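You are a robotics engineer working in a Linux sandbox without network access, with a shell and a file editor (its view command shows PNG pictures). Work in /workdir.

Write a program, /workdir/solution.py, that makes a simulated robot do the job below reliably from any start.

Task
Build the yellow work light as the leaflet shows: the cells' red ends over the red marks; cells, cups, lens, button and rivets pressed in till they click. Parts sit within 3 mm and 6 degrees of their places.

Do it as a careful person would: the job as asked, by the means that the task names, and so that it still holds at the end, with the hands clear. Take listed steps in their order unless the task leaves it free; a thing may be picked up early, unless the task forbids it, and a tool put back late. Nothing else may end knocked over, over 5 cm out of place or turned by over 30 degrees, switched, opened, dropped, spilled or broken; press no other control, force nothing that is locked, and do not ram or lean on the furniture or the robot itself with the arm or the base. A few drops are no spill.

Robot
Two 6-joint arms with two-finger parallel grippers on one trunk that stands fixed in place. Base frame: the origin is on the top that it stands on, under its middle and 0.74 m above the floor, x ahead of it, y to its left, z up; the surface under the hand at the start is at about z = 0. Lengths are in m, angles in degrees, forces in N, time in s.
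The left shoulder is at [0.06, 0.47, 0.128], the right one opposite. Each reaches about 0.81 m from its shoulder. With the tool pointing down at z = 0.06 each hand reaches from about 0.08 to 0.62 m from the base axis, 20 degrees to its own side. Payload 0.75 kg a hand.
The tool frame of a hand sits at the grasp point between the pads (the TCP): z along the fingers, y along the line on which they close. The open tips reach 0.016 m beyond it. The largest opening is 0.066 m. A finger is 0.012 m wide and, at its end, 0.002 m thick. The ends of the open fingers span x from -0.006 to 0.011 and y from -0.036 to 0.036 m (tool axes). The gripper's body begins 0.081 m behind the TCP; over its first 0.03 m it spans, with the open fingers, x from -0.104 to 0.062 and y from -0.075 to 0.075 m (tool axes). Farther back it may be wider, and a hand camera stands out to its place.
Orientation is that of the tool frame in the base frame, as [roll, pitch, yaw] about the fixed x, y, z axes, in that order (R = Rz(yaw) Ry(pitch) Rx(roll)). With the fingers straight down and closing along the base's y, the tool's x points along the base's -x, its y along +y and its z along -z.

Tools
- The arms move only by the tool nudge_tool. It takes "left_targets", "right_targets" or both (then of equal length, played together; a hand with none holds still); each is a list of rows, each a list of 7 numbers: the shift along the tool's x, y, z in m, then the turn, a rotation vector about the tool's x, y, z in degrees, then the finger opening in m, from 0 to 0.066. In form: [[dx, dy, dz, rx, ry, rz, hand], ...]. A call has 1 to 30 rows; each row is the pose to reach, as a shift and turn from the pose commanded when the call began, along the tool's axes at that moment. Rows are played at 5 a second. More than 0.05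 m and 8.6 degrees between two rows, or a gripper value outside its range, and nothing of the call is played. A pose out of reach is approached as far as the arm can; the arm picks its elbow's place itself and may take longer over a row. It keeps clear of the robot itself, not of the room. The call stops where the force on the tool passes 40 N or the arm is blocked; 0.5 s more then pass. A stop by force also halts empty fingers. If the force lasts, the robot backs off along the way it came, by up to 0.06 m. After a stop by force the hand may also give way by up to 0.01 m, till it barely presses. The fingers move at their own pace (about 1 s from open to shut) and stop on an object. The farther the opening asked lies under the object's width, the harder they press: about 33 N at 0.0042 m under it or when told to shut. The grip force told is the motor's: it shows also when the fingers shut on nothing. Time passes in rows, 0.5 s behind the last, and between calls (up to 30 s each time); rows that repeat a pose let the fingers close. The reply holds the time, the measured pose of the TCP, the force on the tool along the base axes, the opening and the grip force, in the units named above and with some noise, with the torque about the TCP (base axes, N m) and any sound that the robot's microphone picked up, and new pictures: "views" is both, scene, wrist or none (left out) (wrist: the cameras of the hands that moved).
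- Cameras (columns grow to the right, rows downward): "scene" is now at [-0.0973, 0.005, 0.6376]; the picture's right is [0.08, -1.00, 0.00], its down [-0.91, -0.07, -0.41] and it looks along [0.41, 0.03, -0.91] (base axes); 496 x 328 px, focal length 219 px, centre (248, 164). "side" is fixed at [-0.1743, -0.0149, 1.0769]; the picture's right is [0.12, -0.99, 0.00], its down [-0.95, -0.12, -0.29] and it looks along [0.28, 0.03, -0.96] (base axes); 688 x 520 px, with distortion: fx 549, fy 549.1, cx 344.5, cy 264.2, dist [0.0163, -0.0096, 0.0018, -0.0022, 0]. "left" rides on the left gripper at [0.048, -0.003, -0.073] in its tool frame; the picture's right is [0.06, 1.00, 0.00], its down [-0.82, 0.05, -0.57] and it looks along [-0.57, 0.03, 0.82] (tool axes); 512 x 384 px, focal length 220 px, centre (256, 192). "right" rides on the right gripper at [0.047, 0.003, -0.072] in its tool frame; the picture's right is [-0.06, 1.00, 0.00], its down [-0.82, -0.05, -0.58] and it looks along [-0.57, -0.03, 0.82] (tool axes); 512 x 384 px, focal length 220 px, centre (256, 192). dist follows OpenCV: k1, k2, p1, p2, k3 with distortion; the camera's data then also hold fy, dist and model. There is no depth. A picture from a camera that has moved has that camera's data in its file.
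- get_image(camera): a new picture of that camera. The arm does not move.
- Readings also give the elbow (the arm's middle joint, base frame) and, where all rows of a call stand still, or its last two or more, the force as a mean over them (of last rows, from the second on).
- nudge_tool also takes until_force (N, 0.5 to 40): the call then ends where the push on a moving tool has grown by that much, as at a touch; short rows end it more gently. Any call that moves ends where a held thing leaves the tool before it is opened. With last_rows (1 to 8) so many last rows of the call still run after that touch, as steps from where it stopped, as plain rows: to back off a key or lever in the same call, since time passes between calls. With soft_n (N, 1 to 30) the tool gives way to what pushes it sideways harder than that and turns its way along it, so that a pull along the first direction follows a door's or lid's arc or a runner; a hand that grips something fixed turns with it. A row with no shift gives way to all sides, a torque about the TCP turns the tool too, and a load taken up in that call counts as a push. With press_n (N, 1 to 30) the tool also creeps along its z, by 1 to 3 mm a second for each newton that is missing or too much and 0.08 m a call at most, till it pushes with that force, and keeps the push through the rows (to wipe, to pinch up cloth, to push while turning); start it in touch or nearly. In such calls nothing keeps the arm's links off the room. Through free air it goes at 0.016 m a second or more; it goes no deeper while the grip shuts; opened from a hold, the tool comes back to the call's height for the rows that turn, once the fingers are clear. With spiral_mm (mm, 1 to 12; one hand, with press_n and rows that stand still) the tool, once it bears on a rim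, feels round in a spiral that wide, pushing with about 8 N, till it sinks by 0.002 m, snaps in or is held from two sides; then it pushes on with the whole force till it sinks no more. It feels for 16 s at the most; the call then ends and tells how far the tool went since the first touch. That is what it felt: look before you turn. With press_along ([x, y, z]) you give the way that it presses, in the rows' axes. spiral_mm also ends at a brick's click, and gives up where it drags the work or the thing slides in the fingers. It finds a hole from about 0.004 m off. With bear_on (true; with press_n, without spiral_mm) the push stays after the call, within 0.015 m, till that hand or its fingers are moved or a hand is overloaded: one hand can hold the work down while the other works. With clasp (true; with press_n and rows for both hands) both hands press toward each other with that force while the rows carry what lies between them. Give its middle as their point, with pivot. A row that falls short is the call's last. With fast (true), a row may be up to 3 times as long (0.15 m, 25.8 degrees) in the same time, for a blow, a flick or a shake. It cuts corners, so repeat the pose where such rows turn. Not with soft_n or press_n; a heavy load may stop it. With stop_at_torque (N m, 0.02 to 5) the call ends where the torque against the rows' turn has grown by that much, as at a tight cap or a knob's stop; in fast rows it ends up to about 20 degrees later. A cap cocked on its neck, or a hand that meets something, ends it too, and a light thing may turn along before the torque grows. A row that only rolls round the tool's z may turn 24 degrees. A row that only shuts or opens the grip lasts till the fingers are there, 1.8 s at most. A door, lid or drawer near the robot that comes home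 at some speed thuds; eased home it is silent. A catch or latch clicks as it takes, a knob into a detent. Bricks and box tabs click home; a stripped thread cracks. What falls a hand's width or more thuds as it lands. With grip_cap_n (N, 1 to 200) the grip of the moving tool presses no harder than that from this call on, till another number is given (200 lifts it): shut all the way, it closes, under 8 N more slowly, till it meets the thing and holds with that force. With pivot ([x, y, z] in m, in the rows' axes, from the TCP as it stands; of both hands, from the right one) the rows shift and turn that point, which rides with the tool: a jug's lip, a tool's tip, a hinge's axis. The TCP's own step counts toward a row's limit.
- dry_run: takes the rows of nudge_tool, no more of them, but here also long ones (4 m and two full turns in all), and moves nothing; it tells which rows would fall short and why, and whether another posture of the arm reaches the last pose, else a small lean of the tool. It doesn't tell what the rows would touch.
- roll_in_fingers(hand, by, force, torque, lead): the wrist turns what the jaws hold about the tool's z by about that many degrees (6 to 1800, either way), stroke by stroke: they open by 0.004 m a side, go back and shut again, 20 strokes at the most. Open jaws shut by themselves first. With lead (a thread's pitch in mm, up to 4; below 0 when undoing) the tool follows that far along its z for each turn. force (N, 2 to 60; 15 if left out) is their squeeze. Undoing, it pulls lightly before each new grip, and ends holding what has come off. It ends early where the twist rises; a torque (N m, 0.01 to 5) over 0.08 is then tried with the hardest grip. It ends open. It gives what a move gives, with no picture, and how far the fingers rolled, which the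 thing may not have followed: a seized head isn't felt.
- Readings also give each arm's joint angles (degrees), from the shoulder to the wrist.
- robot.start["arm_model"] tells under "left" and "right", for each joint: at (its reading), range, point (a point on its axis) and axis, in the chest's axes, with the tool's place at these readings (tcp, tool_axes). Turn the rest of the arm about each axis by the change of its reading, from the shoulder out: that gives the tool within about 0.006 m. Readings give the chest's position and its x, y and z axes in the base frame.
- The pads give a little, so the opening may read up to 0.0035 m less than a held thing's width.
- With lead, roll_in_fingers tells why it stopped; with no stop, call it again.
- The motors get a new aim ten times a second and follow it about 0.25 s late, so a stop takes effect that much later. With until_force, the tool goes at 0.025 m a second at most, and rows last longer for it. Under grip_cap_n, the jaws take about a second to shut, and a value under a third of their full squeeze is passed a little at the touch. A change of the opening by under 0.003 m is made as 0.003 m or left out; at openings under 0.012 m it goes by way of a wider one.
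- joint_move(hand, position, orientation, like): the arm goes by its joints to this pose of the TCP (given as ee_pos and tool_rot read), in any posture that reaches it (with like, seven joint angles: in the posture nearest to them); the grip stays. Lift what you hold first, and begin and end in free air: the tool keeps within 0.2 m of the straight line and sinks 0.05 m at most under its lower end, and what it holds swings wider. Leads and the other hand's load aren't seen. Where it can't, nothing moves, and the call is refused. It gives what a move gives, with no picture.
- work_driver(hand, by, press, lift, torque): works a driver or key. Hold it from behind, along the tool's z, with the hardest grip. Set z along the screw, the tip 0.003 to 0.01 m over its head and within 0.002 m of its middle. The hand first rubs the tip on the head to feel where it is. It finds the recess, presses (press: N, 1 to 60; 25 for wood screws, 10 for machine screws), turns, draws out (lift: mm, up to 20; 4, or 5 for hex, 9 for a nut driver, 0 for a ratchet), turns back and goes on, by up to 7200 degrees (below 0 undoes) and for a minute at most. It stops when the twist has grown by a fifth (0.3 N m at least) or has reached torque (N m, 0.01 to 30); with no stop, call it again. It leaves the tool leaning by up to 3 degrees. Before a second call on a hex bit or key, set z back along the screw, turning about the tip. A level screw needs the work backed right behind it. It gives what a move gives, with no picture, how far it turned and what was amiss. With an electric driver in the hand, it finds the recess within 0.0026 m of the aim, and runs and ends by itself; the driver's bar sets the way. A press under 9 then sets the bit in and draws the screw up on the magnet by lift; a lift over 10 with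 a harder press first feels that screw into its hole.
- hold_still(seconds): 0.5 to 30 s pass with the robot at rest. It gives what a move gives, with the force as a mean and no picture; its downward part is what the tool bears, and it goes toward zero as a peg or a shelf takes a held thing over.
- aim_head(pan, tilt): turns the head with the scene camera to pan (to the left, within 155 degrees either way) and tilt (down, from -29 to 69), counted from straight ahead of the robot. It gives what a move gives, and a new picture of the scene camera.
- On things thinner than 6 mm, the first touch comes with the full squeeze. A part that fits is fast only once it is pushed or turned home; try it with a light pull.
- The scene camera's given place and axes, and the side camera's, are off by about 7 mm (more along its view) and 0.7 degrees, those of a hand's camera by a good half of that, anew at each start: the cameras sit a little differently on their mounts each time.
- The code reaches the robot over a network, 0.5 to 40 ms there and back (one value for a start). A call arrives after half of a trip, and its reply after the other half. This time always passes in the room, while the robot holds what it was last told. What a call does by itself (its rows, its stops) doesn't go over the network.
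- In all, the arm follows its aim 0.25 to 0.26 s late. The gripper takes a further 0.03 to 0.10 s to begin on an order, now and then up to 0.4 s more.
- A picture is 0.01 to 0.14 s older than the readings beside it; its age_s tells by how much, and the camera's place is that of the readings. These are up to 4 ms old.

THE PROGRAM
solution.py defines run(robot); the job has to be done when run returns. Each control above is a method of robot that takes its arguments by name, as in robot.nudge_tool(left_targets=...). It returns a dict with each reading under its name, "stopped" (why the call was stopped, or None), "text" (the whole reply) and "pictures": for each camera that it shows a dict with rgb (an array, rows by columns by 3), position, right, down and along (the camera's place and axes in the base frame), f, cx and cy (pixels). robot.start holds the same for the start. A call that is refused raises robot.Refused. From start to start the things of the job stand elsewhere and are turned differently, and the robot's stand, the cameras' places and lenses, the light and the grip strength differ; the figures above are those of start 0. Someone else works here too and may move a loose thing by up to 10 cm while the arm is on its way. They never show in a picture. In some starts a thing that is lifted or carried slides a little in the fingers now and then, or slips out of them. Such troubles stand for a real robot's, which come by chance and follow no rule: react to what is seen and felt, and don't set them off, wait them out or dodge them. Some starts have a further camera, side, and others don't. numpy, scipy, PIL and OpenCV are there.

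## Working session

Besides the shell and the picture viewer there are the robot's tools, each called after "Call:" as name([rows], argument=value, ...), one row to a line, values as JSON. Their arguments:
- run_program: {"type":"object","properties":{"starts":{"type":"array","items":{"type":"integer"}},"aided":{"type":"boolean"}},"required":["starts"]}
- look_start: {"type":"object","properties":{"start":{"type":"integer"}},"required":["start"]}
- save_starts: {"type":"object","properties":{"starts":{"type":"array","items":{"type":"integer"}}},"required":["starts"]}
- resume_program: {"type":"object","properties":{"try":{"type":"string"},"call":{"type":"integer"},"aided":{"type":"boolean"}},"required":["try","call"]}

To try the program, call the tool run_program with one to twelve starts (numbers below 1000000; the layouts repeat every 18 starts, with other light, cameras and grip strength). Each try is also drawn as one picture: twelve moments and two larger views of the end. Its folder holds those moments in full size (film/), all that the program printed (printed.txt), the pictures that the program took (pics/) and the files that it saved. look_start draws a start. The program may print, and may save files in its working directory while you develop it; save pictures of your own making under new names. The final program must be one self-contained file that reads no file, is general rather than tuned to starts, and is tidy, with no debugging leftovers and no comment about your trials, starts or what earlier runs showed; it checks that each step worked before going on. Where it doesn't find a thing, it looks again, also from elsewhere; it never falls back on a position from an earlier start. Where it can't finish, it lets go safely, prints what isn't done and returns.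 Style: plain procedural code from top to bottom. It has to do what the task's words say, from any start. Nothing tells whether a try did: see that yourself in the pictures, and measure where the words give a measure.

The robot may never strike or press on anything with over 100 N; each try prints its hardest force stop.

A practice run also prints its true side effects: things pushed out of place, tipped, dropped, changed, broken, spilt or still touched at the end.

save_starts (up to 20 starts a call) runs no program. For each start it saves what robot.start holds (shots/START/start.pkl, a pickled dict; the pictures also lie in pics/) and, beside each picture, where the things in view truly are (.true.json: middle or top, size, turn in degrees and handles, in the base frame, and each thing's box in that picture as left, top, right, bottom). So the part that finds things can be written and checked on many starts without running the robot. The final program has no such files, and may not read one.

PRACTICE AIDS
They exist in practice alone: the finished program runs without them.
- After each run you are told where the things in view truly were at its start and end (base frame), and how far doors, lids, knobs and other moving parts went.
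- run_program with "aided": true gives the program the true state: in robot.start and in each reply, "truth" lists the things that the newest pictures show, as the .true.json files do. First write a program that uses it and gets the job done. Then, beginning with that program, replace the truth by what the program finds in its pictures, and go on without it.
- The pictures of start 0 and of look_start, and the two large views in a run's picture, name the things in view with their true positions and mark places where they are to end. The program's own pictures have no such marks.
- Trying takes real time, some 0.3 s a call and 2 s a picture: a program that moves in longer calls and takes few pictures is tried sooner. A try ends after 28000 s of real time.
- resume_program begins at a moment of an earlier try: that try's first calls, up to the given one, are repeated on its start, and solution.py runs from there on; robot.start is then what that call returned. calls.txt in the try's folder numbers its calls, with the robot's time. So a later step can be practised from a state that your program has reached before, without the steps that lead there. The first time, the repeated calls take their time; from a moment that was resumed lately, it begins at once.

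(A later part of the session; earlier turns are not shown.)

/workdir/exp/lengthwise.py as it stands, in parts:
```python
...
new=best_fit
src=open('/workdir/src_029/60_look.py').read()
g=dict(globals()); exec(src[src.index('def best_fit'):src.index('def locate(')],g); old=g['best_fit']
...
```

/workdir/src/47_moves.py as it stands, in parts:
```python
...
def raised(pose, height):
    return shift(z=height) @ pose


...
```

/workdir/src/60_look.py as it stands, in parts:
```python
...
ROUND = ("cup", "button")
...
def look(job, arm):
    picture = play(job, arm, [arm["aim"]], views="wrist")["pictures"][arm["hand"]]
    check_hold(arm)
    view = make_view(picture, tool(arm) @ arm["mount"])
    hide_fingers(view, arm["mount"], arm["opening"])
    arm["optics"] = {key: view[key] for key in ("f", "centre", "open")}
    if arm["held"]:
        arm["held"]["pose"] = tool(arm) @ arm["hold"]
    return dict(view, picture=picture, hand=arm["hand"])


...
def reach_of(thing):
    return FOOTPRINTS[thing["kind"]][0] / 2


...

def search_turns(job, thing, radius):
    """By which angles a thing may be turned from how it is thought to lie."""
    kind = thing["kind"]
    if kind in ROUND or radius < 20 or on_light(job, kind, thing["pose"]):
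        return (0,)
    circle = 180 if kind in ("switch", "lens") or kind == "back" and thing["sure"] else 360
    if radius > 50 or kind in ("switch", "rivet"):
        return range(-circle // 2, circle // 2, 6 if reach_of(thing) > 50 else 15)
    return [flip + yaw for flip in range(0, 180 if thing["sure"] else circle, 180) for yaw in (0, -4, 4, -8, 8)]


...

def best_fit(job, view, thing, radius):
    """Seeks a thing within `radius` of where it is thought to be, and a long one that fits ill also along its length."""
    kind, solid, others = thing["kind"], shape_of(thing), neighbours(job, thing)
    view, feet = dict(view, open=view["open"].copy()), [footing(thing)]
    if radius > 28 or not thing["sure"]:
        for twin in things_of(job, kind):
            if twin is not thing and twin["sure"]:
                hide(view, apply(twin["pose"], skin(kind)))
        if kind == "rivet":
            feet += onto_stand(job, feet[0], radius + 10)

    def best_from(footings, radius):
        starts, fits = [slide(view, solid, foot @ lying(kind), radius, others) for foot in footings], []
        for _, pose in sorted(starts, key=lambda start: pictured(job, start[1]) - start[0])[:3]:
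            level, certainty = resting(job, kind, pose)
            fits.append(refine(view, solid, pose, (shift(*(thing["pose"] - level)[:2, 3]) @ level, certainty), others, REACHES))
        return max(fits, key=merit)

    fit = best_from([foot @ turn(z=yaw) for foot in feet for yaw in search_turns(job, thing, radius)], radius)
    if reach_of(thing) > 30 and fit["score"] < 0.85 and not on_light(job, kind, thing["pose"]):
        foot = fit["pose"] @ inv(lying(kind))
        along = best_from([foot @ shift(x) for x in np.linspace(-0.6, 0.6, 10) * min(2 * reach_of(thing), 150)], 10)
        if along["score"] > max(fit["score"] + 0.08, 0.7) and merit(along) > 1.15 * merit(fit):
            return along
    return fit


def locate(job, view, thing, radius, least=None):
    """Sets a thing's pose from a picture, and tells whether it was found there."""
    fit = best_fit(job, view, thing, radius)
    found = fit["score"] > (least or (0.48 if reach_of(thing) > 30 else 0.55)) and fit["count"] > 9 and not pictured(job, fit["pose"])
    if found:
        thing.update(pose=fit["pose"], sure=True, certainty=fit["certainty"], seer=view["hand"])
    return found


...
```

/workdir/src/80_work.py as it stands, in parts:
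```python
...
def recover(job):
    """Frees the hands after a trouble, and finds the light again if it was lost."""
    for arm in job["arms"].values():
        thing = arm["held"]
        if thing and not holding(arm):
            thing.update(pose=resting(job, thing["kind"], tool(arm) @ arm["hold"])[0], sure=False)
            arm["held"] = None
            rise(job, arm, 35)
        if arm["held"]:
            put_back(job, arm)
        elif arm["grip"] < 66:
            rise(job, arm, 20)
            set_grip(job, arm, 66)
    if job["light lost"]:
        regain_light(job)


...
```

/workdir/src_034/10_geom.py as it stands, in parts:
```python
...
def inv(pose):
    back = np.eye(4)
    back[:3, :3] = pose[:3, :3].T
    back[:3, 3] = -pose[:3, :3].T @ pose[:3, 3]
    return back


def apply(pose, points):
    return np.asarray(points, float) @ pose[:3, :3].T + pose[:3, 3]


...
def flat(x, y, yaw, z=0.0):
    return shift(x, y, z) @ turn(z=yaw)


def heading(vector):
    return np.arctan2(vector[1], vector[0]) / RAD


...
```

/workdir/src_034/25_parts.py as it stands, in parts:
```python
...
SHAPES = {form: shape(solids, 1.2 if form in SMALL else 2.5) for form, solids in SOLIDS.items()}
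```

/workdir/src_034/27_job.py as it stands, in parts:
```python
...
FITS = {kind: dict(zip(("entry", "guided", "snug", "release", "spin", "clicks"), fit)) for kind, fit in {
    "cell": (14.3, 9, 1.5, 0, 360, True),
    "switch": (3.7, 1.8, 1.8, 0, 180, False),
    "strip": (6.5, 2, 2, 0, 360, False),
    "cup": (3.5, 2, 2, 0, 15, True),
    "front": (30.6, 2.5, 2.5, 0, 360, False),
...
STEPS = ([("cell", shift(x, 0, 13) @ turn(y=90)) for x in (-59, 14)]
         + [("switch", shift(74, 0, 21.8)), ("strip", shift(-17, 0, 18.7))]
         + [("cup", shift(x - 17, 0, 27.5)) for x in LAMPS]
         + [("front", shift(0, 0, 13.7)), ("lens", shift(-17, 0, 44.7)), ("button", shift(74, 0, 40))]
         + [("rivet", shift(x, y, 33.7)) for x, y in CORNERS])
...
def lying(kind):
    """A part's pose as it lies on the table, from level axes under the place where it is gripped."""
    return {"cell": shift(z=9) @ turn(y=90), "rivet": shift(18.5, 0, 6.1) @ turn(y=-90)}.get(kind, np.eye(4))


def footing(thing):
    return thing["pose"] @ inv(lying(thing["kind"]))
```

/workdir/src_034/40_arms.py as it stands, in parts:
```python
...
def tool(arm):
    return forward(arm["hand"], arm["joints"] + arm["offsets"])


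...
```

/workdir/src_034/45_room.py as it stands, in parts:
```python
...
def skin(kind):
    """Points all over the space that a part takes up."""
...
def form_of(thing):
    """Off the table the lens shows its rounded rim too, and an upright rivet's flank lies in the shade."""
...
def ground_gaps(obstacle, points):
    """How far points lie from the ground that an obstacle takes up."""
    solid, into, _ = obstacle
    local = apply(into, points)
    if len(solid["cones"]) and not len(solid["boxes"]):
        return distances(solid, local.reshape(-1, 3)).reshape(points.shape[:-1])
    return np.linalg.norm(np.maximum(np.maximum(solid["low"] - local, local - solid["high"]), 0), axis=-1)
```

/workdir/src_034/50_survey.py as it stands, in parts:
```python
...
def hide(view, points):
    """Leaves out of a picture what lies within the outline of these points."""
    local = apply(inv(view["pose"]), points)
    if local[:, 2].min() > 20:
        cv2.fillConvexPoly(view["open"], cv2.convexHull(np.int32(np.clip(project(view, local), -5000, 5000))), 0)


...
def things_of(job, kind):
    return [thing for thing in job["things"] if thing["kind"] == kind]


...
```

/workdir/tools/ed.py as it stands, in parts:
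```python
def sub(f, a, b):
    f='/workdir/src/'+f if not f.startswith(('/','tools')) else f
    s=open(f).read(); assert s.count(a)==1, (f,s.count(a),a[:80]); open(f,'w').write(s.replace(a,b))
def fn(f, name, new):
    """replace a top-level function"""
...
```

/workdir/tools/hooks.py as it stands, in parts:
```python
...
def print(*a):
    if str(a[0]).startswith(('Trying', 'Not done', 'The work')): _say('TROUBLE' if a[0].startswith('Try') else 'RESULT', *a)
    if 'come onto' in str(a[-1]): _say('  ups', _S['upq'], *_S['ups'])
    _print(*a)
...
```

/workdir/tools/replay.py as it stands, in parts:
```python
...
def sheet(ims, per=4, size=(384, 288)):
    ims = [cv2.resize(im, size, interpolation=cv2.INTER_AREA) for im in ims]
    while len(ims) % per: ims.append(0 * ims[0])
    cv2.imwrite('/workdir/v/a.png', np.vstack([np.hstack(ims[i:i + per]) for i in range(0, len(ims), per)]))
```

Call:
run_program(starts=[8112,8113,8114,8115,8116,8117,8118,8119,8120,8121,8122,8123], aided=false)

```text
start 8112: the program ran to its end; ended at 1277 s after 718 calls; force stops 0; side effects: none; picture: runs/039_start8112/film.png
truly, at the start (base frame, m): work light back middle [0.353, 0.195, 0.022], turned -97.0 degrees; switch board middle [0.423, 0.002, 0.012], turned -27.0 degrees; lamp strip middle [0.335, -0.019, 0.006], turned 86.0 degrees; work light front middle [0.43, -0.2, 0.017], turned -171.0 degrees; lithium cell middle [0.229, 0.545, 0.009], turned 157.0 degrees; lithium cell middle [0.475, 0.285, 0.009], turned 57.0 degrees; beam cup middle [0.176, 0.039, 0.008], turned -48.0 degrees; beam cup middle [0.449, 0.198, 0.008], turned 109.0 degrees; beam cup middle [0.485, -0.035, 0.008], turned 90.0 degrees; beam cup middle [0.257, -0.26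, 0.008], turned -178.0 degrees; bar lens middle [0.272, 0.209, 0.006], turned 95.0 degrees; rubber button middle [0.368, 0.495, 0.009], turned 47.0 degrees; push rivet middle [0.424, 0.36, 0.006], turned -151.0 degrees; push rivet middle [0.504, 0.162, 0.006], turned 66.0 degrees; push rivet middle [0.24, 0.064, 0.006], turned 141.0 degrees; push rivet middle [0.465, 0.069, 0.006], turned 106.0 degrees
truly, at the end (base frame, m): work light back middle [0.242, -0.033, 0.022], turned 14.0 degrees; switch board middle [0.314, -0.014, 0.034], turned 14.0 degrees; lamp strip middle [0.226, -0.037, 0.025], turned 14.0 degrees; work light front middle [0.242, -0.033, 0.031], turned 14.0 degrees; lithium cell middle [0.185, -0.048, 0.013], turned 14.0 degrees; lithium cell middle [0.255, -0.03, 0.013], turned 14.0 degrees; beam cup middle [0.209, -0.041, 0.036], turned -122.0 degrees; beam cup middle [0.242, -0.033, 0.036], turned 125.0 degrees; beam cup middle [0.275, -0.024, 0.036], turned 75.0 degrees; beam cup middle [0.176, -0.049, 0.036], turned -27.0 degrees; bar lens middle [0.226, -0.037, 0.051], turned 14.0 degrees; rubber button middle [0.314, -0.014, 0.049], turned 62.0 degrees; push rivet middle [0.154, -0.075, 0.046], turned -165.0 degrees; push rivet middle [0.34, -0.028, 0.046], turned 48.0 degrees; push rivet middle [0.144, -0.038, 0.046], turned -90.0 degrees; push rivet middle [0.33, 0.009, 0.046], turned 16.0 degrees
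The work light is built.

start 8113: the program ran to its end; ended at 1779 s after 798 calls; force stops 0; side effects: none; picture: runs/039_start8113/film.png
truly, at the start (base frame, m): work light back middle [0.142, 0.129, 0.022], turned -106.0 degrees; switch board middle [-0.018, 0.191, 0.012], turned 32.0 degrees; lamp strip middle [0.186, -0.163, 0.006], turned -61.0 degrees; work light front middle [0.391, -0.254, 0.017], turned 40.0 degrees; lithium cell middle [0.36, 0.271, 0.009], turned 28.0 degrees; lithium cell middle [0.242, 0.332, 0.014], turned 149.0 degrees; beam cup middle [0.21, -0.393, 0.008], turned 160.0 degrees; beam cup middle [0.252, 0.166, 0.008], turned -151.0 degrees; beam cup middle [0.356, -0.072, 0.008], turned -80.0 degrees; beam cup middle [0.014, -0.088, 0.008], turned 72.0 degrees; bar lens middle [0.335, 0.037, 0.006], turned -155.0 degrees; rubber button middle [-0.018, 0.282, 0.009], turned 97.0 degrees; push rivet middle [0.47, 0.395, 0.006], turned -113.0 degrees; push rivet middle [0.421, 0.229, 0.006], turned 23.0 degrees; push rivet middle [0.345, 0.113, 0.006], turned -61.0 degrees; push rivet middle [0.33, 0.201, 0.006], turned 93.0 degrees
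truly, at the end (base frame, m): work light back middle [0.24, 0.038, 0.022], turned -15.0 degrees; switch board middle [0.312, 0.018, 0.034], turned 165.0 degrees; lamp strip middle [0.223, 0.04, 0.029], turned 165.0 degrees; work light front middle [0.391, -0.254, 0.017], turned 40.0 degrees; lithium cell middle [0.254, 0.034, 0.013], turned -15.0 degrees; lithium cell middle [0.183, 0.053, 0.013], turned -15.0 degrees; beam cup middle [0.21, -0.393, 0.008], turned 160.0 degrees; beam cup middle [0.252, 0.166, 0.008], turned -151.0 degrees; beam cup middle [0.356, -0.072, 0.008], turned -80.0 degrees; beam cup middle [0.014, -0.088, 0.008], turned 72.0 degrees; bar lens middle [0.369, 0.403, 0.006], turned 60.0 degrees; rubber button middle [-0.018, 0.282, 0.009], turned 97.0 degrees; push rivet middle [0.47, 0.395, 0.006], turned -113.0 degrees; push rivet middle [0.421, 0.229, 0.006], turned 23.0 degrees; push rivet middle [0.345, 0.113, 0.006], turned -61.0 degrees; push rivet middle [0.33, 0.201, 0.006], turned 93.0 degrees
Trying again: stopped in row 6 (left hand): the held thing left the tool; the commanded pose is now the measured one
Trying again: stopped in row 5 (right hand): the held thing left the tool; the commanded pose is now the measured one
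Trying again: the strip does not go in
Trying again: stopped in row 9 (right hand): the held thing left the tool; the commanded pose is now the measured one
Not done: strip, cup, cup, cup, cup, front, lens, button, rivet, rivet, rivet, rivet

start 8114: the program ran to its end; ended at 1274 s after 723 calls; force stops 0; side effects: none; picture: runs/039_start8114/film.png
truly, at the start (base frame, m): work light back middle [0.18, 0.036, 0.022], turned 156.0 degrees; switch board middle [0.434, -0.072, 0.012], turned -84.0 degrees; lamp strip middle [0.067, -0.089, 0.006], turned -175.0 degrees; work light front middle [0.434, -0.365, 0.017], turned -1.0 degrees; lithium cell middle [0.218, 0.43, 0.009], turned -155.0 degrees; lithium cell middle [0.059, 0.191, 0.009], turned -63.0 degrees; beam cup middle [0.269, -0.31, 0.008], turned 106.0 degrees; beam cup middle [0.188, -0.111, 0.008], turned -28.0 degrees; beam cup middle [0.267, -0.228, 0.008], turned 152.0 degrees; beam cup middle [0.214, -0.351, 0.008], turned 17.0 degrees; bar lens middle [0.329, -0.146, 0.006], turned 179.0 degrees; rubber button middle [0.276, 0.157, 0.009], turned -123.0 degrees; push rivet middle [0.323, 0.136, 0.006], turned 13.0 degrees; push rivet middle [0.191, 0.224, 0.012], turned -94.0 degrees; push rivet middle [0.417, 0.05, 0.006], turned 28.0 degrees; push rivet middle [0.396, 0.265, 0.006], turned 124.0 degrees
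truly, at the end (base frame, m): work light back middle [0.24, 0.031, 0.022], turned 164.0 degrees; switch board middle [0.169, 0.051, 0.034], turned -16.0 degrees; lamp strip middle [0.256, 0.026, 0.025], turned 164.0 degrees; work light front middle [0.241, 0.03, 0.031], turned 164.0 degrees; lithium cell middle [0.297, 0.015, 0.013], turned 165.0 degrees; lithium cell middle [0.227, 0.034, 0.013], turned 164.0 degrees; beam cup middle [0.272, 0.021, 0.036], turned 60.0 degrees; beam cup middle [0.207, 0.04, 0.036], turned 61.0 degrees; beam cup middle [0.24, 0.03, 0.036], turned -134.0 degrees; beam cup middle [0.305, 0.012, 0.036], turned -45.0 degrees; bar lens middle [0.257, 0.026, 0.051], turned 164.0 degrees; rubber button middle [0.169, 0.051, 0.049], turned 96.0 degrees; push rivet middle [0.153, 0.075, 0.046], turned 134.0 degrees; push rivet middle [0.338, 0.023, 0.046], turned 58.0 degrees; push rivet middle [0.143, 0.038, 0.046], turned 126.0 degrees; parts stand middle [0.23, 0.283, 0.011], turned -96.0 degrees
The work light is built.

start 8115: the program ran to its end; ended at 1214 s after 751 calls; force stops 0; side effects: none; picture: runs/039_start8115/film.png
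truly, at the start (base frame, m): work light back middle [0.272, 0.02, 0.022], turned 82.0 degrees; switch board middle [0.081, 0.051, 0.012], turned -157.0 degrees; lamp strip middle [0.111, -0.244, 0.006], turned 138.0 degrees; work light front middle [0.362, -0.214, 0.017], turned -77.0 degrees; lithium cell middle [0.32, 0.201, 0.009], turned -19.0 degrees; lithium cell middle [-0.034, 0.164, 0.009], turned 52.0 degrees; beam cup middle [0.15, -0.077, 0.008], turned 159.0 degrees; beam cup middle [0.275, -0.136, 0.008], turned -131.0 degrees; beam cup middle [0.146, -0.367, 0.008], turned 102.0 degrees; beam cup middle [0.408, -0.38, 0.008], turned 102.0 degrees; bar lens middle [0.372, -0.006, 0.006], turned -88.0 degrees; rubber button middle [0.329, 0.327, 0.009], turned -36.0 degrees; push rivet middle [0.38, 0.2, 0.006], turned 120.0 degrees; push rivet middle [0.175, 0.36, 0.006], turned -81.0 degrees; push rivet middle [0.189, 0.42, 0.006], turned 29.0 degrees; push rivet middle [0.161, 0.044, 0.006], turned 69.0 degrees
truly, at the end (base frame, m): work light back middle [0.236, 0.027, 0.022], turned -29.0 degrees; switch board middle [0.301, -0.01, 0.034], turned 151.0 degrees; lamp strip middle [0.222, 0.035, 0.025], turned -29.0 degrees; work light front middle [0.237, 0.027, 0.031], turned -29.0 degrees; lithium cell middle [0.249, 0.02, 0.013], turned -29.0 degrees; lithium cell middle [0.185, 0.056, 0.013], turned -29.0 degrees; beam cup middle [0.267, 0.01, 0.036], turned -156.0 degrees; beam cup middle [0.237, 0.027, 0.036], turned -44.0 degrees; beam cup middle [0.177, 0.059, 0.036], turned -152.0 degrees; beam cup middle [0.207, 0.043, 0.036], turned -157.0 degrees; bar lens middle [0.222, 0.035, 0.051], turned -29.0 degrees; rubber button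 middle [0.301, -0.01, 0.049], turned -45.0 degrees; push rivet middle [0.33, -0.003, 0.046], turned 76.0 degrees; push rivet middle [0.311, -0.036, 0.046], turned -33.0 degrees; push rivet middle [0.162, 0.09, 0.046], turned 108.0 degrees; push rivet middle [0.143, 0.057, 0.046], turned 150.0 degrees
The work light is built.

start 8116: the program ran to its end; ended at 1089 s after 611 calls; force stops 0; side effects: none; picture: runs/039_start8116/film.png
truly, at the start (base frame, m): work light back middle [0.286, 0.068, 0.022], turned 158.0 degrees; switch board middle [0.407, 0.203, 0.012], turned 20.0 degrees; lamp strip middle [0.132, -0.101, 0.006], turned 92.0 degrees; work light front middle [0.404, -0.327, 0.017], turned 76.0 degrees; lithium cell middle [0.228, 0.215, 0.015], turned 78.0 degrees; lithium cell middle [0.36, 0.424, 0.009], turned 177.0 degrees; beam cup middle [0.212, -0.035, 0.008], turned 56.0 degrees; beam cup middle [0.354, -0.478, 0.008], turned -22.0 degrees; beam cup middle [0.311, -0.119, 0.008], turned -45.0 degrees; beam cup middle [0.228, -0.249, 0.008], turned -176.0 degrees; bar lens middle [0.447, 0.001, 0.006], turned 78.0 degrees; rubber button middle [0.088, 0.235, 0.009], turned 151.0 degrees; push rivet middle [0.318, 0.258, 0.006], turned 37.0 degrees; push rivet middle [0.396, 0.316, 0.006], turned -19.0 degrees; push rivet middle [0.311, -0.037, 0.006], turned -123.0 degrees; push rivet middle [0.283, 0.375, 0.006], turned 71.0 degrees
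truly, at the end (base frame, m): work light back middle [0.236, 0.029, 0.022], turned -15.0 degrees; switch board middle [0.307, 0.01, 0.034], turned -14.0 degrees; lamp strip middle [0.219, 0.033, 0.025], turned -15.0 degrees; work light front middle [0.236, 0.028, 0.031], turned -15.0 degrees; lithium cell middle [0.179, 0.044, 0.014], turned -15.0 degrees; lithium cell middle [0.249, 0.025, 0.013], turned -14.0 degrees; beam cup middle [0.268, 0.02, 0.036], turned 117.0 degrees; beam cup middle [0.203, 0.037, 0.036], turned 129.0 degrees; beam cup middle [0.235, 0.028, 0.036], turned -90.0 degrees; beam cup middle [0.17, 0.046, 0.036], turned -72.0 degrees; bar lens middle [0.22, 0.033, 0.051], turned 165.0 degrees; rubber button middle [0.307, 0.01, 0.049], turned -133.0 degrees; push rivet middle [0.324, -0.014, 0.046], turned 32.0 degrees; push rivet middle [0.334, 0.023, 0.046], turned 76.0 degrees; push rivet middle [0.138, 0.035, 0.046], turned 146.0 degrees; push rivet middle [0.148, 0.071, 0.046], turned 48.0 degrees
The work light is built.

start 8117: the program ran to its end; ended at 1073 s after 625 calls; force stops 0; side effects: none; picture: runs/039_start8117/film.png
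truly, at the start (base frame, m): work light back middle [0.279, -0.048, 0.022], turned 85.0 degrees; switch board middle [0.361, 0.227, 0.012], turned 62.0 degrees; lamp strip middle [0.114, -0.25, 0.006], turned 2.0 degrees; work light front middle [0.421, -0.332, 0.017], turned 3.0 degrees; lithium cell middle [0.071, 0.325, 0.009], turned 39.0 degrees; lithium cell middle [0.491, 0.302, 0.009], turned -162.0 degrees; beam cup middle [0.366, -0.23, 0.008], turned -142.0 degrees; beam cup middle [0.253, 0.111, 0.008], turned 29.0 degrees; beam cup middle [0.365, -0.018, 0.008], turned -176.0 degrees; beam cup middle [0.298, -0.204, 0.008], turned 1.0 degrees; bar lens middle [0.423, 0.105, 0.006], turned -68.0 degrees; rubber button middle [0.494, 0.252, 0.009], turned -136.0 degrees; push rivet middle [0.346, 0.101, 0.006], turned 20.0 degrees; push rivet middle [0.334, 0.324, 0.006], turned 91.0 degrees; push rivet middle [0.144, 0.077, 0.006], turned 43.0 degrees; push rivet middle [0.129, 0.178, 0.006], turned 125.0 degrees
truly, at the end (base frame, m): work light back middle [0.214, -0.02, 0.022], turned -150.0 degrees; switch board middle [0.15, -0.056, 0.034], turned 30.0 degrees; lamp strip middle [0.229, -0.011, 0.025], turned -150.0 degrees; work light front middle [0.214, -0.019, 0.031], turned -150.0 degrees; lithium cell middle [0.265, 0.01, 0.013], turned -150.0 degrees; lithium cell middle [0.202, -0.027, 0.014], turned -150.0 degrees; beam cup middle [0.244, -0.002, 0.036], turned -140.0 degrees; beam cup middle [0.215, -0.019, 0.036], turned -30.0 degrees; beam cup middle [0.185, -0.036, 0.036], turned -26.0 degrees; beam cup middle [0.274, 0.015, 0.036], turned 0.0 degrees; bar lens middle [0.229, -0.011, 0.051], turned 30.0 degrees; rubber button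 middle [0.15, -0.056, 0.049], turned -105.0 degrees; push rivet middle [0.141, -0.084, 0.046], turned -134.0 degrees; push rivet middle [0.288, 0.045, 0.046], turned 31.0 degrees; push rivet middle [0.122, -0.051, 0.046], turned 56.0 degrees; push rivet middle [0.307, 0.012, 0.046], turned -9.0 degrees
The work light is built.

start 8118: the program ran to its end; ended at 1055 s after 664 calls; force stops 0; side effects: none; picture: runs/039_start8118/film.png
truly, at the start (base frame, m): work light back middle [0.325, -0.036, 0.022], turned -90.0 degrees; switch board middle [0.17, 0.152, 0.012], turned -168.0 degrees; lamp strip middle [0.297, -0.383, 0.006], turned 84.0 degrees; work light front middle [0.378, -0.296, 0.017], turned -93.0 degrees; lithium cell middle [0.161, 0.041, 0.009], turned -40.0 degrees; lithium cell middle [0.086, 0.139, 0.009], turned 151.0 degrees; beam cup middle [0.428, -0.112, 0.008], turned -114.0 degrees; beam cup middle [0.475, -0.358, 0.008], turned -175.0 degrees; beam cup middle [0.193, -0.353, 0.008], turned 179.0 degrees; beam cup middle [0.051, -0.259, 0.008], turned -10.0 degrees; bar lens middle [0.432, 0.115, 0.006], turned 61.0 degrees; rubber button middle [0.384, 0.225, 0.009], turned 130.0 degrees; push rivet middle [0.336, 0.332, 0.006], turned -4.0 degrees; push rivet middle [0.316, 0.141, 0.006], turned -115.0 degrees; push rivet middle [0.328, 0.151, 0.006], turned 24.0 degrees; parts stand middle [0.251, 0.245, 0.011], turned -90.0 degrees
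truly, at the end (base frame, m): work light back middle [0.247, -0.038, 0.022], turned 14.0 degrees; switch board middle [0.319, -0.02, 0.034], turned -166.0 degrees; lamp strip middle [0.23, -0.042, 0.025], turned 14.0 degrees; work light front middle [0.247, -0.038, 0.031], turned 14.0 degrees; lithium cell middle [0.261, -0.035, 0.014], turned 14.0 degrees; beam cup middle [0.28, -0.03, 0.036], turned -159.0 degrees; beam cup middle [0.247, -0.038, 0.036], turned -161.0 degrees; beam cup middle [0.181, -0.054, 0.036], turned -32.0 degrees; beam cup middle [0.214, -0.046, 0.036], turned 64.0 degrees; bar lens middle [0.231, -0.043, 0.051], turned -166.0 degrees; rubber button middle [0.319, -0.02, 0.049], turned -174.0 degrees; push rivet middle [0.15, -0.043, 0.046], turned 120.0 degrees; push rivet middle [0.336, 0.003, 0.046], turned -76.0 degrees; push rivet middle [0.345, -0.033, 0.046], turned 59.0 degrees; key torch middle [0.335, -0.74, 0.011], turned 71.0 degrees; key torch middle [0.235, -0.74, 0.011], turned 71.0 degrees
The work light is built.

start 8119: the program ran to its end; ended at 1353 s after 1020 calls; force stops 0; side effects: none; picture: runs/039_start8119/film.png
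truly, at the start (base frame, m): work light back middle [0.362, -0.215, 0.022], turned -103.0 degrees; switch board middle [0.493, -0.003, 0.012], turned -18.0 degrees; lamp strip middle [0.363, -0.432, 0.006], turned 1.0 degrees; work light front middle [0.48, -0.214, 0.017], turned -91.0 degrees; lithium cell middle [0.312, 0.254, 0.009], turned 157.0 degrees; lithium cell middle [0.551, 0.255, 0.009], turned 30.0 degrees; beam cup middle [0.187, -0.103, 0.008], turned -22.0 degrees; beam cup middle [0.384, -0.052, 0.008], turned -5.0 degrees; beam cup middle [0.22, -0.388, 0.008], turned 120.0 degrees; beam cup middle [0.118, -0.204, 0.008], turned -44.0 degrees; bar lens middle [0.493, 0.144, 0.006], turned -94.0 degrees; rubber button middle [0.468, -0.062, 0.009], turned 13.0 degrees; push rivet middle [0.246, 0.22, 0.006], turned -169.0 degrees; push rivet middle [0.257, 0.149, 0.012], turned 16.0 degrees; push rivet middle [0.368, 0.059, 0.006], turned -150.0 degrees; push rivet middle [0.423, 0.247, 0.006], turned -113.0 degrees
truly, at the end (base frame, m): work light back middle [0.174, 0.053, 0.022], turned -91.0 degrees; switch board middle [0.172, -0.021, 0.034], turned -91.0 degrees; lamp strip middle [0.174, 0.07, 0.025], turned -91.0 degrees; work light front middle [0.174, 0.053, 0.031], turned -91.0 degrees; lithium cell middle [0.175, 0.112, 0.013], turned -91.0 degrees; lithium cell middle [0.174, 0.039, 0.013], turned -91.0 degrees; beam cup middle [0.174, 0.053, 0.036], turned -24.0 degrees; beam cup middle [0.173, 0.019, 0.036], turned -127.0 degrees; beam cup middle [0.175, 0.121, 0.036], turned 150.0 degrees; beam cup middle [0.175, 0.087, 0.036], turned -45.0 degrees; bar lens middle [0.174, 0.07, 0.051], turned -92.0 degrees; rubber button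 middle [0.172, -0.021, 0.049], turned 25.0 degrees; push rivet middle [0.157, 0.149, 0.046], turned 102.0 degrees; push rivet middle [0.195, 0.149, 0.046], turned 118.0 degrees; push rivet middle [0.191, -0.043, 0.046], turned 13.0 degrees; push rivet middle [0.153, -0.042, 0.046], turned 47.0 degrees
Trying again: the cup has moved
Trying again: the cup does not go in
The work light is built.

start 8120: the program ran to its end; ended at 1076 s after 655 calls; force stops 0; side effects: none; picture: runs/039_start8120/film.png
truly, at the start (base frame, m): work light back middle [0.316, 0.074, 0.022], turned 87.0 degrees; switch board middle [0.395, 0.318, 0.012], turned -108.0 degrees; lamp strip middle [0.189, -0.087, 0.006], turned -92.0 degrees; work light front middle [0.507, -0.199, 0.017], turned 32.0 degrees; lithium cell middle [0.176, 0.31, 0.009], turned -67.0 degrees; lithium cell middle [0.327, 0.242, 0.009], turned -50.0 degrees; beam cup middle [0.166, 0.043, 0.008], turned -5.0 degrees; beam cup middle [0.243, 0.16, 0.008], turned 149.0 degrees; beam cup middle [0.409, -0.005, 0.008], turned 141.0 degrees; beam cup middle [0.304, -0.132, 0.008], turned 138.0 degrees; bar lens middle [0.472, 0.166, 0.006], turned -82.0 degrees; rubber button middle [0.383, 0.15, 0.009], turned 132.0 degrees; push rivet middle [0.482, 0.426, 0.006], turned 137.0 degrees; push rivet middle [0.456, 0.31, 0.006], turned 67.0 degrees; push rivet middle [0.387, 0.429, 0.006], turned 43.0 degrees; push rivet middle [0.398, 0.372, 0.006], turned 24.0 degrees
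truly, at the end (base frame, m): work light back middle [0.245, 0.041, 0.022], turned 166.0 degrees; switch board middle [0.173, 0.059, 0.034], turned 166.0 degrees; lamp strip middle [0.261, 0.037, 0.025], turned 166.0 degrees; work light front middle [0.245, 0.041, 0.031], turned 166.0 degrees; lithium cell middle [0.302, 0.026, 0.013], turned 166.0 degrees; lithium cell middle [0.231, 0.044, 0.014], turned 166.0 degrees; beam cup middle [0.31, 0.024, 0.036], turned 56.0 degrees; beam cup middle [0.278, 0.033, 0.036], turned -179.0 degrees; beam cup middle [0.212, 0.049, 0.036], turned -98.0 degrees; beam cup middle [0.245, 0.041, 0.036], turned -132.0 degrees; bar lens middle [0.261, 0.037, 0.051], turned -14.0 degrees; rubber button middle [0.173, 0.059, 0.049], turned -18.0 degrees; push rivet middle [0.156, 0.083, 0.046], turned 48.0 degrees; push rivet middle [0.333, -0.002, 0.046], turned 31.0 degrees; push rivet middle [0.147, 0.046, 0.046], turned 148.0 degrees; push rivet middle [0.343, 0.035, 0.046], turned 38.0 degrees
Trying again: the back has moved
The work light is built.

start 8121: the program ran to its end; ended at 1156 s after 686 calls; force stops 0; side effects: none; picture: runs/039_start8121/film.png
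truly, at the start (base frame, m): work light back middle [0.244, 0.138, 0.022], turned 4.0 degrees; switch board middle [0.471, 0.184, 0.012], turned 139.0 degrees; lamp strip middle [0.132, -0.164, 0.006], turned 141.0 degrees; work light front middle [0.372, -0.311, 0.017], turned -95.0 degrees; lithium cell middle [0.36, 0.509, 0.009], turned 9.0 degrees; lithium cell middle [0.292, 0.389, 0.012], turned 163.0 degrees; beam cup middle [0.394, 0.007, 0.008], turned 61.0 degrees; beam cup middle [0.398, 0.099, 0.008], turned 42.0 degrees; beam cup middle [0.282, -0.092, 0.008], turned -140.0 degrees; beam cup middle [0.317, -0.018, 0.008], turned -71.0 degrees; bar lens middle [0.472, -0.084, 0.006], turned -104.0 degrees; rubber button middle [0.255, 0.023, 0.009], turned 75.0 degrees; push rivet middle [0.295, 0.046, 0.006], turned -160.0 degrees; push rivet middle [0.476, 0.233, 0.006], turned 58.0 degrees; push rivet middle [0.486, 0.092, 0.006], turned -10.0 degrees; push rivet middle [0.336, 0.231, 0.006], turned 41.0 degrees
truly, at the end (base frame, m): work light back middle [0.246, 0.136, 0.022], turned 4.0 degrees; switch board middle [0.32, 0.141, 0.034], turned -176.0 degrees; lamp strip middle [0.23, 0.135, 0.025], turned 4.0 degrees; work light front middle [0.247, 0.136, 0.031], turned 4.0 degrees; lithium cell middle [0.26, 0.137, 0.013], turned 4.0 degrees; lithium cell middle [0.187, 0.132, 0.013], turned 4.0 degrees; beam cup middle [0.281, 0.138, 0.036], turned 37.0 degrees; beam cup middle [0.213, 0.133, 0.036], turned -73.0 degrees; beam cup middle [0.179, 0.131, 0.036], turned 120.0 degrees; beam cup middle [0.247, 0.136, 0.036], turned -35.0 degrees; bar lens middle [0.23, 0.135, 0.051], turned 4.0 degrees; rubber button middle [0.32, 0.141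, 0.049], turned 140.0 degrees; push rivet middle [0.343, 0.124, 0.046], turned -138.0 degrees; push rivet middle [0.149, 0.148, 0.046], turned -170.0 degrees; push rivet middle [0.341, 0.162, 0.046], turned -71.0 degrees; push rivet middle [0.152, 0.11, 0.046], turned 137.0 degrees
Trying again: the cell has moved
The work light is built.

start 8122: the program ran to its end; ended at 1416 s after 937 calls; force stops 2, the hardest at 42 N; side effects: none; picture: runs/039_start8122/film.png
truly, at the start (base frame, m): work light back middle [0.272, 0.086, 0.022], turned -89.0 degrees; switch board middle [0.201, 0.191, 0.012], turned 70.0 degrees; lamp strip middle [0.155, -0.246, 0.006], turned -163.0 degrees; work light front middle [0.39, -0.155, 0.017], turned 104.0 degrees; lithium cell middle [0.403, 0.228, 0.009], turned -175.0 degrees; lithium cell middle [0.396, 0.48, 0.009], turned -28.0 degrees; beam cup middle [0.355, 0.146, 0.008], turned -16.0 degrees; beam cup middle [0.301, -0.098, 0.008], turned -68.0 degrees; beam cup middle [0.116, 0.077, 0.008], turned 122.0 degrees; beam cup middle [0.305, -0.348, 0.008], turned -168.0 degrees; bar lens middle [0.409, 0.075, 0.006], turned -89.0 degrees; push rivet middle [0.198, 0.238, 0.006], turned 60.0 degrees; push rivet middle [0.428, 0.429, 0.006], turned -29.0 degrees; push rivet middle [0.2, 0.077, 0.006], turned -121.0 degrees; push rivet middle [0.102, 0.274, 0.006], turned -154.0 degrees; leaflet middle [0.577, 0.177, 0.133], turned -96.0 degrees
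truly, at the end (base frame, m): work light back middle [0.242, -0.026, 0.022], turned -166.0 degrees; switch board middle [0.17, -0.044, 0.034], turned 14.0 degrees; lamp strip middle [0.259, -0.022, 0.025], turned -166.0 degrees; work light front middle [0.242, -0.026, 0.031], turned -166.0 degrees; lithium cell middle [0.229, -0.029, 0.013], turned -167.0 degrees; lithium cell middle [0.3, -0.012, 0.013], turned -166.0 degrees; beam cup middle [0.243, -0.026, 0.036], turned 28.0 degrees; beam cup middle [0.21, -0.034, 0.036], turned 66.0 degrees; beam cup middle [0.276, -0.018, 0.036], turned 62.0 degrees; beam cup middle [0.309, -0.01, 0.036], turned 176.0 degrees; bar lens middle [0.258, -0.022, 0.051], turned 14.0 degrees; rubber button middle [0.17, -0.044, 0.049], turned -91.0 degrees; push rivet middle [0.34, -0.022, 0.046], turned -61.0 degrees; push rivet middle [0.144, -0.03, 0.046], turned 134.0 degrees; push rivet middle [0.153, -0.067, 0.046], turned 61.0 degrees; push rivet middle [0.331, 0.015, 0.046], turned 59.0 degrees
Trying again: the cell is not in the fingers
Trying again: stopped in row 3 (left hand): the held thing left the tool; the commanded pose is now the measured one
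Trying again: the front is not in the fingers
The work light is built.

start 8123: the program ran to its end; ended at 1109 s after 681 calls; force stops 0; side effects: none; picture: runs/039_start8123/film.png
truly, at the start (base frame, m): work light back middle [0.293, 0.061, 0.022], turned -94.0 degrees; switch board middle [0.198, 0.463, 0.012], turned -99.0 degrees; lamp strip middle [0.148, 0.064, 0.006], turned -96.0 degrees; work light front middle [0.389, -0.186, 0.017], turned -103.0 degrees; lithium cell middle [0.208, 0.153, 0.009], turned -89.0 degrees; lithium cell middle [0.377, 0.212, 0.009], turned -35.0 degrees; beam cup middle [0.181, -0.161, 0.008], turned -24.0 degrees; beam cup middle [0.518, -0.264, 0.008], turned -129.0 degrees; beam cup middle [0.207, -0.295, 0.008], turned 109.0 degrees; beam cup middle [0.283, -0.097, 0.008], turned -121.0 degrees; bar lens middle [0.4, 0.021, 0.006], turned 54.0 degrees; rubber button middle [0.474, 0.35, 0.009], turned 174.0 degrees; push rivet middle [0.085, 0.093, 0.006], turned 127.0 degrees; push rivet middle [0.423, 0.142, 0.006], turned -15.0 degrees; push rivet middle [0.441, 0.209, 0.006], turned -60.0 degrees; push rivet middle [0.121, 0.277, 0.006], turned -104.0 degrees
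truly, at the end (base frame, m): work light back middle [0.225, -0.028, 0.022], turned -150.0 degrees; switch board middle [0.161, -0.066, 0.034], turned 30.0 degrees; lamp strip middle [0.24, -0.019, 0.025], turned -150.0 degrees; work light front middle [0.225, -0.028, 0.031], turned -150.0 degrees; lithium cell middle [0.276, 0.002, 0.013], turned -150.0 degrees; lithium cell middle [0.213, -0.035, 0.013], turned -150.0 degrees; beam cup middle [0.255, -0.011, 0.036], turned -54.0 degrees; beam cup middle [0.196, -0.045, 0.036], turned 172.0 degrees; beam cup middle [0.284, 0.006, 0.036], turned 94.0 degrees; beam cup middle [0.225, -0.028, 0.036], turned -136.0 degrees; bar lens middle [0.239, -0.02, 0.051], turned -150.0 degrees; rubber button middle [0.161, -0.066, 0.049], turned 39.0 degrees; push rivet middle [0.317, 0.004, 0.046], turned -31.0 degrees; push rivet middle [0.152, -0.093, 0.046], turned 83.0 degrees; push rivet middle [0.132, -0.06, 0.046], turned 60.0 degrees; push rivet middle [0.298, 0.037, 0.046], turned 61.0 degrees
The work light is built.
```

```bash
cd /workdir; cat > tools/sheet.py <<'E'
"""sheet.py RUNDIR FROM TO [per] [width] [max]: the hand pictures of a run."""
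import cv2, glob, sys, numpy as np
run, a, b = sys.argv[1], int(sys.argv[2]), int(sys.argv[3]); per, w, most = (list(map(int, sys.argv[4:])) + [6, 256, 42][len(sys.argv) - 4:])
num = lambda f: int(f.split('/')[-1].split('_')[0])
fs = [f for f in sorted(glob.glob('/workdir/runs/%s/pics/*_[lr]*.png' % run), key=num) if a <= num(f) <= b]
print(len(fs), 'pictures', num(fs[0]), num(fs[-1]))
ims = []
for f in fs[:most]:
    im = cv2.resize(cv2.imread(f), (w, w * 3 // 4), interpolation=cv2.INTER_AREA); cv2.putText(im, f.split('/')[-1][:-4], (3, 14), 0, 0.5, (0, 0, 255), 1); ims.append(im)
while len(ims) % per: ims.append(0 * ims[0])
cv2.imwrite('/workdir/v/a.png', np.vstack([np.hstack(ims[i:i + per]) for i in range(0, len(ims), per)]))
E
ls runs/039_start8113/pics/*.png | sed 's/.*\///; s/.png//; s/_right/r/; s/_left/l/; s/_scene/s/' | sort -n | awk '$1+0>200' | tr '\n' ' '; python3 tools/sheet.py 039_start8113 245 999 6 256 42
```

```text
202l 205l 216l 218l 223l 230l 233l 237l 246l 250r 253r 262r 270r 272r 274r 278r 285r 288r 292r 299r 302r 312r 315r 321r 325r 333r 336r 345r 348r 354r 358r 366r 376r 379l 382r 385r 393r 396r 399r 407r 411r 419r 422r 429r 433r 439r 442r 452r 464l 466l 468l 470s 471s 472s 473s 474s 475s 477l 479l 483r 485r 488r 492l 494l 498r 500r 502r 507l 509l 511l 513l 516r 518r 520r 522r 524r 527s 528s 529s 530s 531s 532s 534l 536l 538l 540l 543r 545r 549l 551l 554l 557s 558s 559s 560s 561s 562s 564l 566l 568l 570l 573r 575r 578l 580l 582l 585l 587l 589l 591l 594r 596r 598r 600r 603r 606l 609l 611l 613l 616r 618r 621l 623l 625l 627s 628s 629s 630s 631s 632s 634l 636l 638l 640l 643r 645r 649l 651l 653l 655s 656s 657s 658s 659s 660s 662l 664l 666l 668l 671r 673r 676l 678l 680l 682l 684l 686l 689l 692r 694r 698l 700l 702l 704l 706l 708l 710l 713r 715r 719l 721l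 723l 725s 726s 727s 728s 729s 730s 732l 734l 736l 738l 741r 743r 747l 750l 752l 754s 755s 756s 757s 758s 759s 761l 763l 767l 769l 772r 774r 778l 780l 782l 784l 786l 788l 790l 794r 796r 800l 802l 804l 806l 808l 810l 812l 815r 817r 821l 823l 825l 829s 830s 831s 832s 833s 834s 836l 838l 840l 842l 845r 847r 851l 853l 855l 179 pictures 246 855
```

View /workdir/v/a.png

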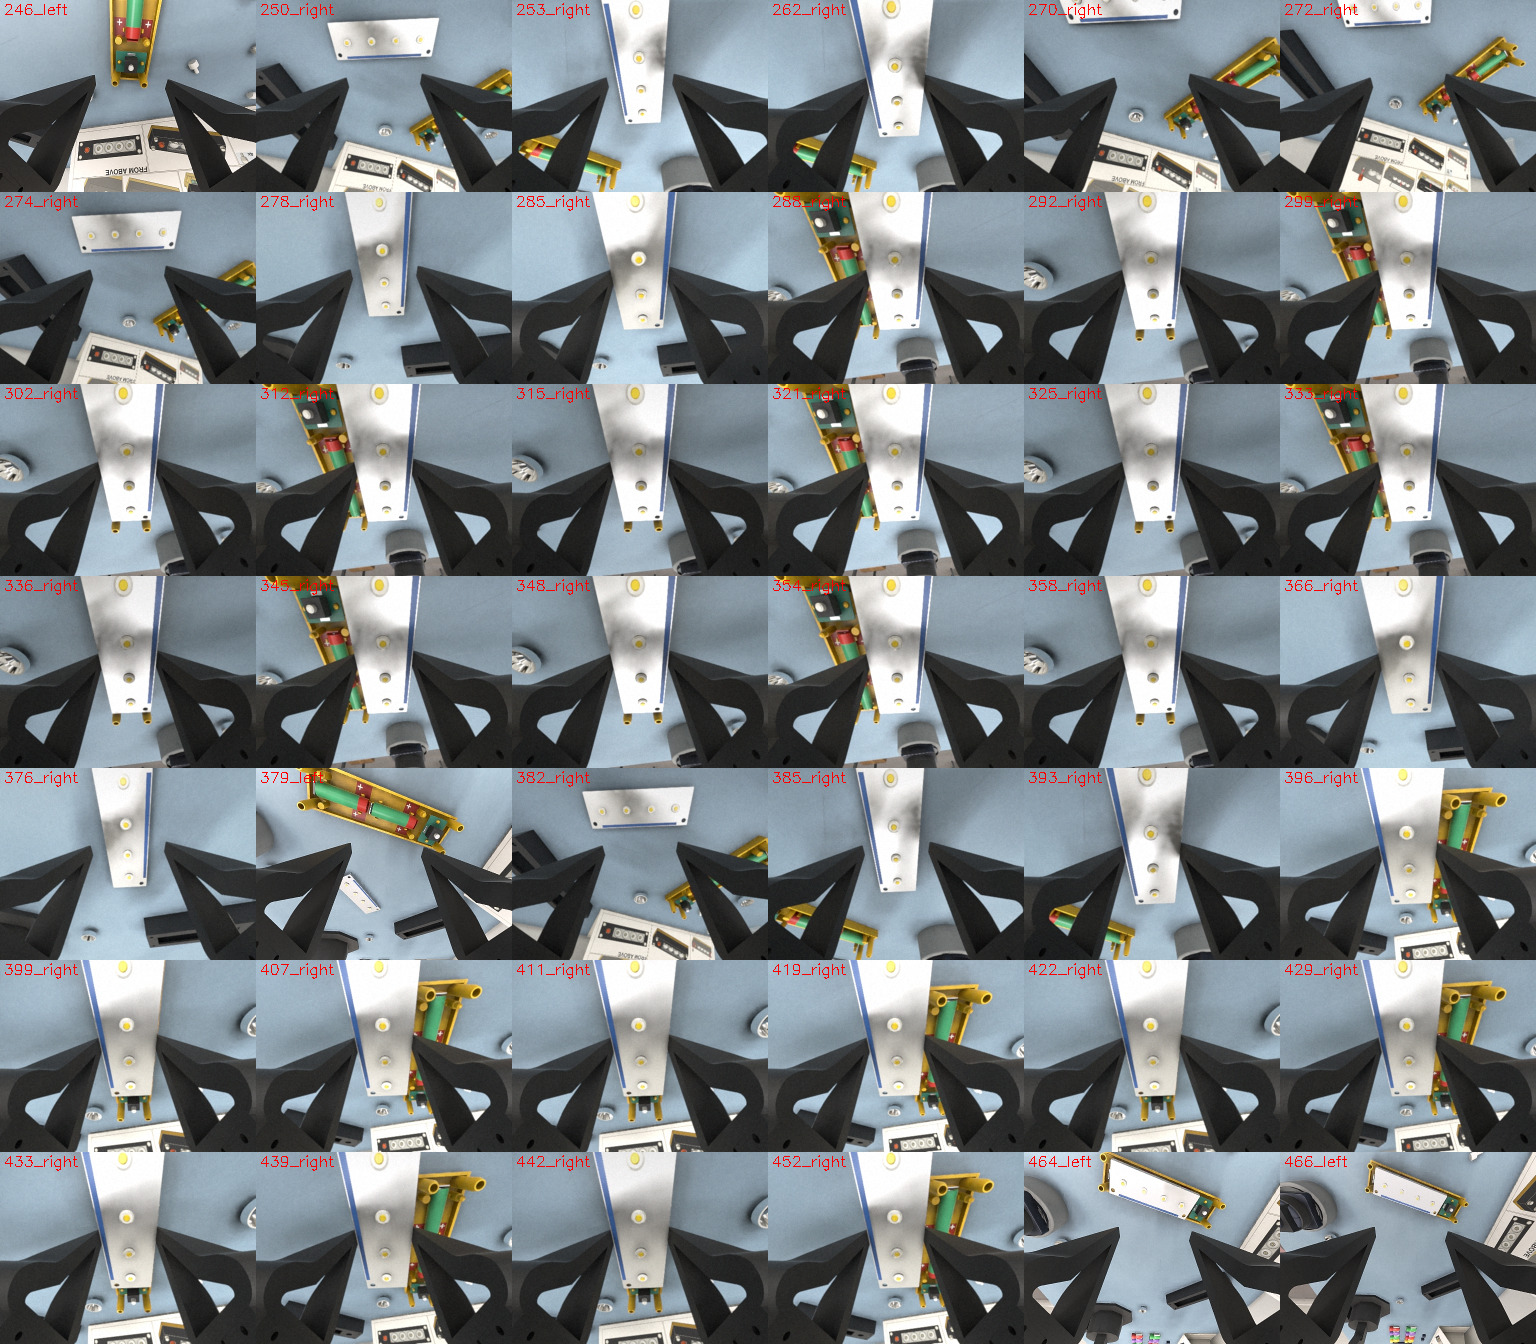

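```bash
cd /workdir; python3 - <<'E'
import glob,re
n=0
for d in sorted(glob.glob('runs/0[23]*_start*')):
    try: L=open(d+'/trace.txt').read().split('\n')
    except: continue
    if int(d[5:8])<21: continue
    n+=1; kind=None; tg=0; stage=''
    out=[]
    for l in L:
        w=l.split()
        if len(w)<3: continue
        if w[2]=='plan' : kind=w[3]
        if w[2]=='site': kind='back?'
        if w[2]=='grip': tg=int(w[1]); stage='lift'
        if w[2]=='hold' and stage=='lift': stage='carry'
        if w[2]=='sight': stage='over'
        if w[2]=='TROUBLE' and ('left the tool' in l or 'not in the fingers' in l): out.append('%s/%s/%ds'%(kind,stage,int(w[1])-tg))
    if out: print(d[5:8],d.split('start')[1],' '.join(out),end=' | ')
print(n)
E
```

```text
022 77 strip/carry/4s | 023 88 cell/carry/5s | 023 98 strip/over/194s strip/over/204s | 024 98 rivet/lift/0s | 024 99 lens/carry/4s | 027 109 lens/carry/5s | 027 112 strip/carry/12s strip/carry/6s lens/lift/2s | 027 114 lens/lift/2s | 027 116 rivet/lift/0s | 029 121 lens/lift/2s lens/carry/3s | 029 122 strip/lift/2s | 029 130 lens/lift/0s | 030 132 cell/lift/1s cell/lift/2s | 030 134 rivet/lift/0s | 030 135 front/carry/5s | 030 139 lens/lift/2s | 031 143 cell/carry/5s | 033 5018 cell/carry/4s front/carry/3s | 033 5019 cell/carry/7s | 033 5023 cell/carry/4s | 037 7301 front/carry/4s | 037 7302 back/lift/2s back/lift/3s | 037 7303 back/carry/5s | 038 7313 strip/lift/2s | 129
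```

Call:
save_starts(starts=[8113])

```text
shots/8113: start.pkl, pics/000_scene.true.json, pics/000_right.true.json, pics/000_left.true.json, pics/000_side.true.json
```

```bash
cd /workdir; cp -r src src_039; python3 - <<'E'
exec(open('/workdir/tools/ed.py').read())
fn('60_look.py','search_turns','''def search_turns(job, thing, radius):
    """By which angles a thing may be turned from how it is thought to lie."""
    kind = thing["kind"]
    if kind in ROUND or radius < 20 or form_of(thing) == "upright rivet":
        return (0,)
    circle = 180 if kind in ("switch", "lens") or kind == "back" and thing["sure"] else 360
    if radius > 50 or kind in ("switch", "rivet"):
        return range(-circle // 2, circle // 2, 6 if reach_of(thing) > 50 else 15)
    return [flip + yaw for flip in range(0, circle, 180) for yaw in (0, -4, 4, -8, 8)]
''')
sub('60_look.py','search_turns(job, thing, radius):','search_turns(thing, radius):')
sub('60_look.py','search_turns(job, thing, radius)]','search_turns(thing, radius)]')
sub('60_look.py','''def best_fit(job, view, thing, radius):''','''def split_seats(job, kind):
    """The poses of this kind's seats: those that are filled, and those that are still empty."""
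    poses = [job["back"]["pose"] @ seat for other, seat in STEPS if other == kind]
    return poses[:-job["left"][kind]], poses[-job["left"][kind]:]


def landings(job, thing):
    """The footings on which a part that fell may have come to rest: the table and, if it is near, the light."""
    foot, kind = footing(thing), thing["kind"]
    level = flat(*foot[:2, 3], heading(foot[:, 0]))
    if kind == "back" or ground_gaps((SHAPES["back"], inv(job["back"]["pose"]), 0), level[None, :3, 3])[0] > 70:
        return [foot]
    height = (split_seats(job, kind)[1][0] @ inv(lying(kind)))[2, 3]
    return [level] + [raised(level, height + above) for above in (2, FITS[kind]["entry"] + 2)]


def best_fit(job, view, thing, radius):''')
sub('60_look.py','''    view, feet = dict(view, open=view["open"].copy()), [footing(thing)]
    if radius > 28 or not thing["sure"]:
        for twin in things_of(job, kind):
            if twin is not thing and twin["sure"]:
                hide(view, apply(twin["pose"], skin(kind)))
''','''    view, feet = dict(view, open=view["open"].copy()), landings(job, thing) if thing.get("fallen") else [footing(thing)]
    if radius > 28 or not thing["sure"]:
        twins = [twin["pose"] for twin in things_of(job, kind) if twin is not thing and twin["sure"]]
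        for pose in twins + split_seats(job, kind)[0]:
            hide(view, apply(pose, skin(kind)))
''')
sub('60_look.py','''thing.update(pose=fit["pose"], sure=True, certainty''','''thing.update(pose=fit["pose"], sure=True, fallen=False, certainty''')
sub('80_work.py','''tool(arm) @ arm["hold"])[0], sure=False)''','''tool(arm) @ arm["hold"])[0], sure=False, fallen=True)''')
E
cat > exp/r8113.py <<'E'
exec(open('/workdir/tools/replay.py').read())
run, start = '039_start8113', 8113
import glob
ns = lambda h, a, b: [n for n in sorted(int(f.split('/')[-1][:3]) for f in glob.glob('/workdir/runs/%s/pics/*_%s.png' % (run, h))) if a <= n <= b]
print(ns('left', 1, 200), ns('right', 1, 200))
E
python3 exp/r8113.py
```

```text
[12, 13, 16, 18, 21, 23, 28, 30, 38, 40, 44, 53, 63, 65, 69, 77, 81, 92, 97, 111, 113, 122, 151, 155, 164, 168, 171, 183, 187, 190, 200] [126, 127, 133, 136, 139, 141, 143, 147]
```

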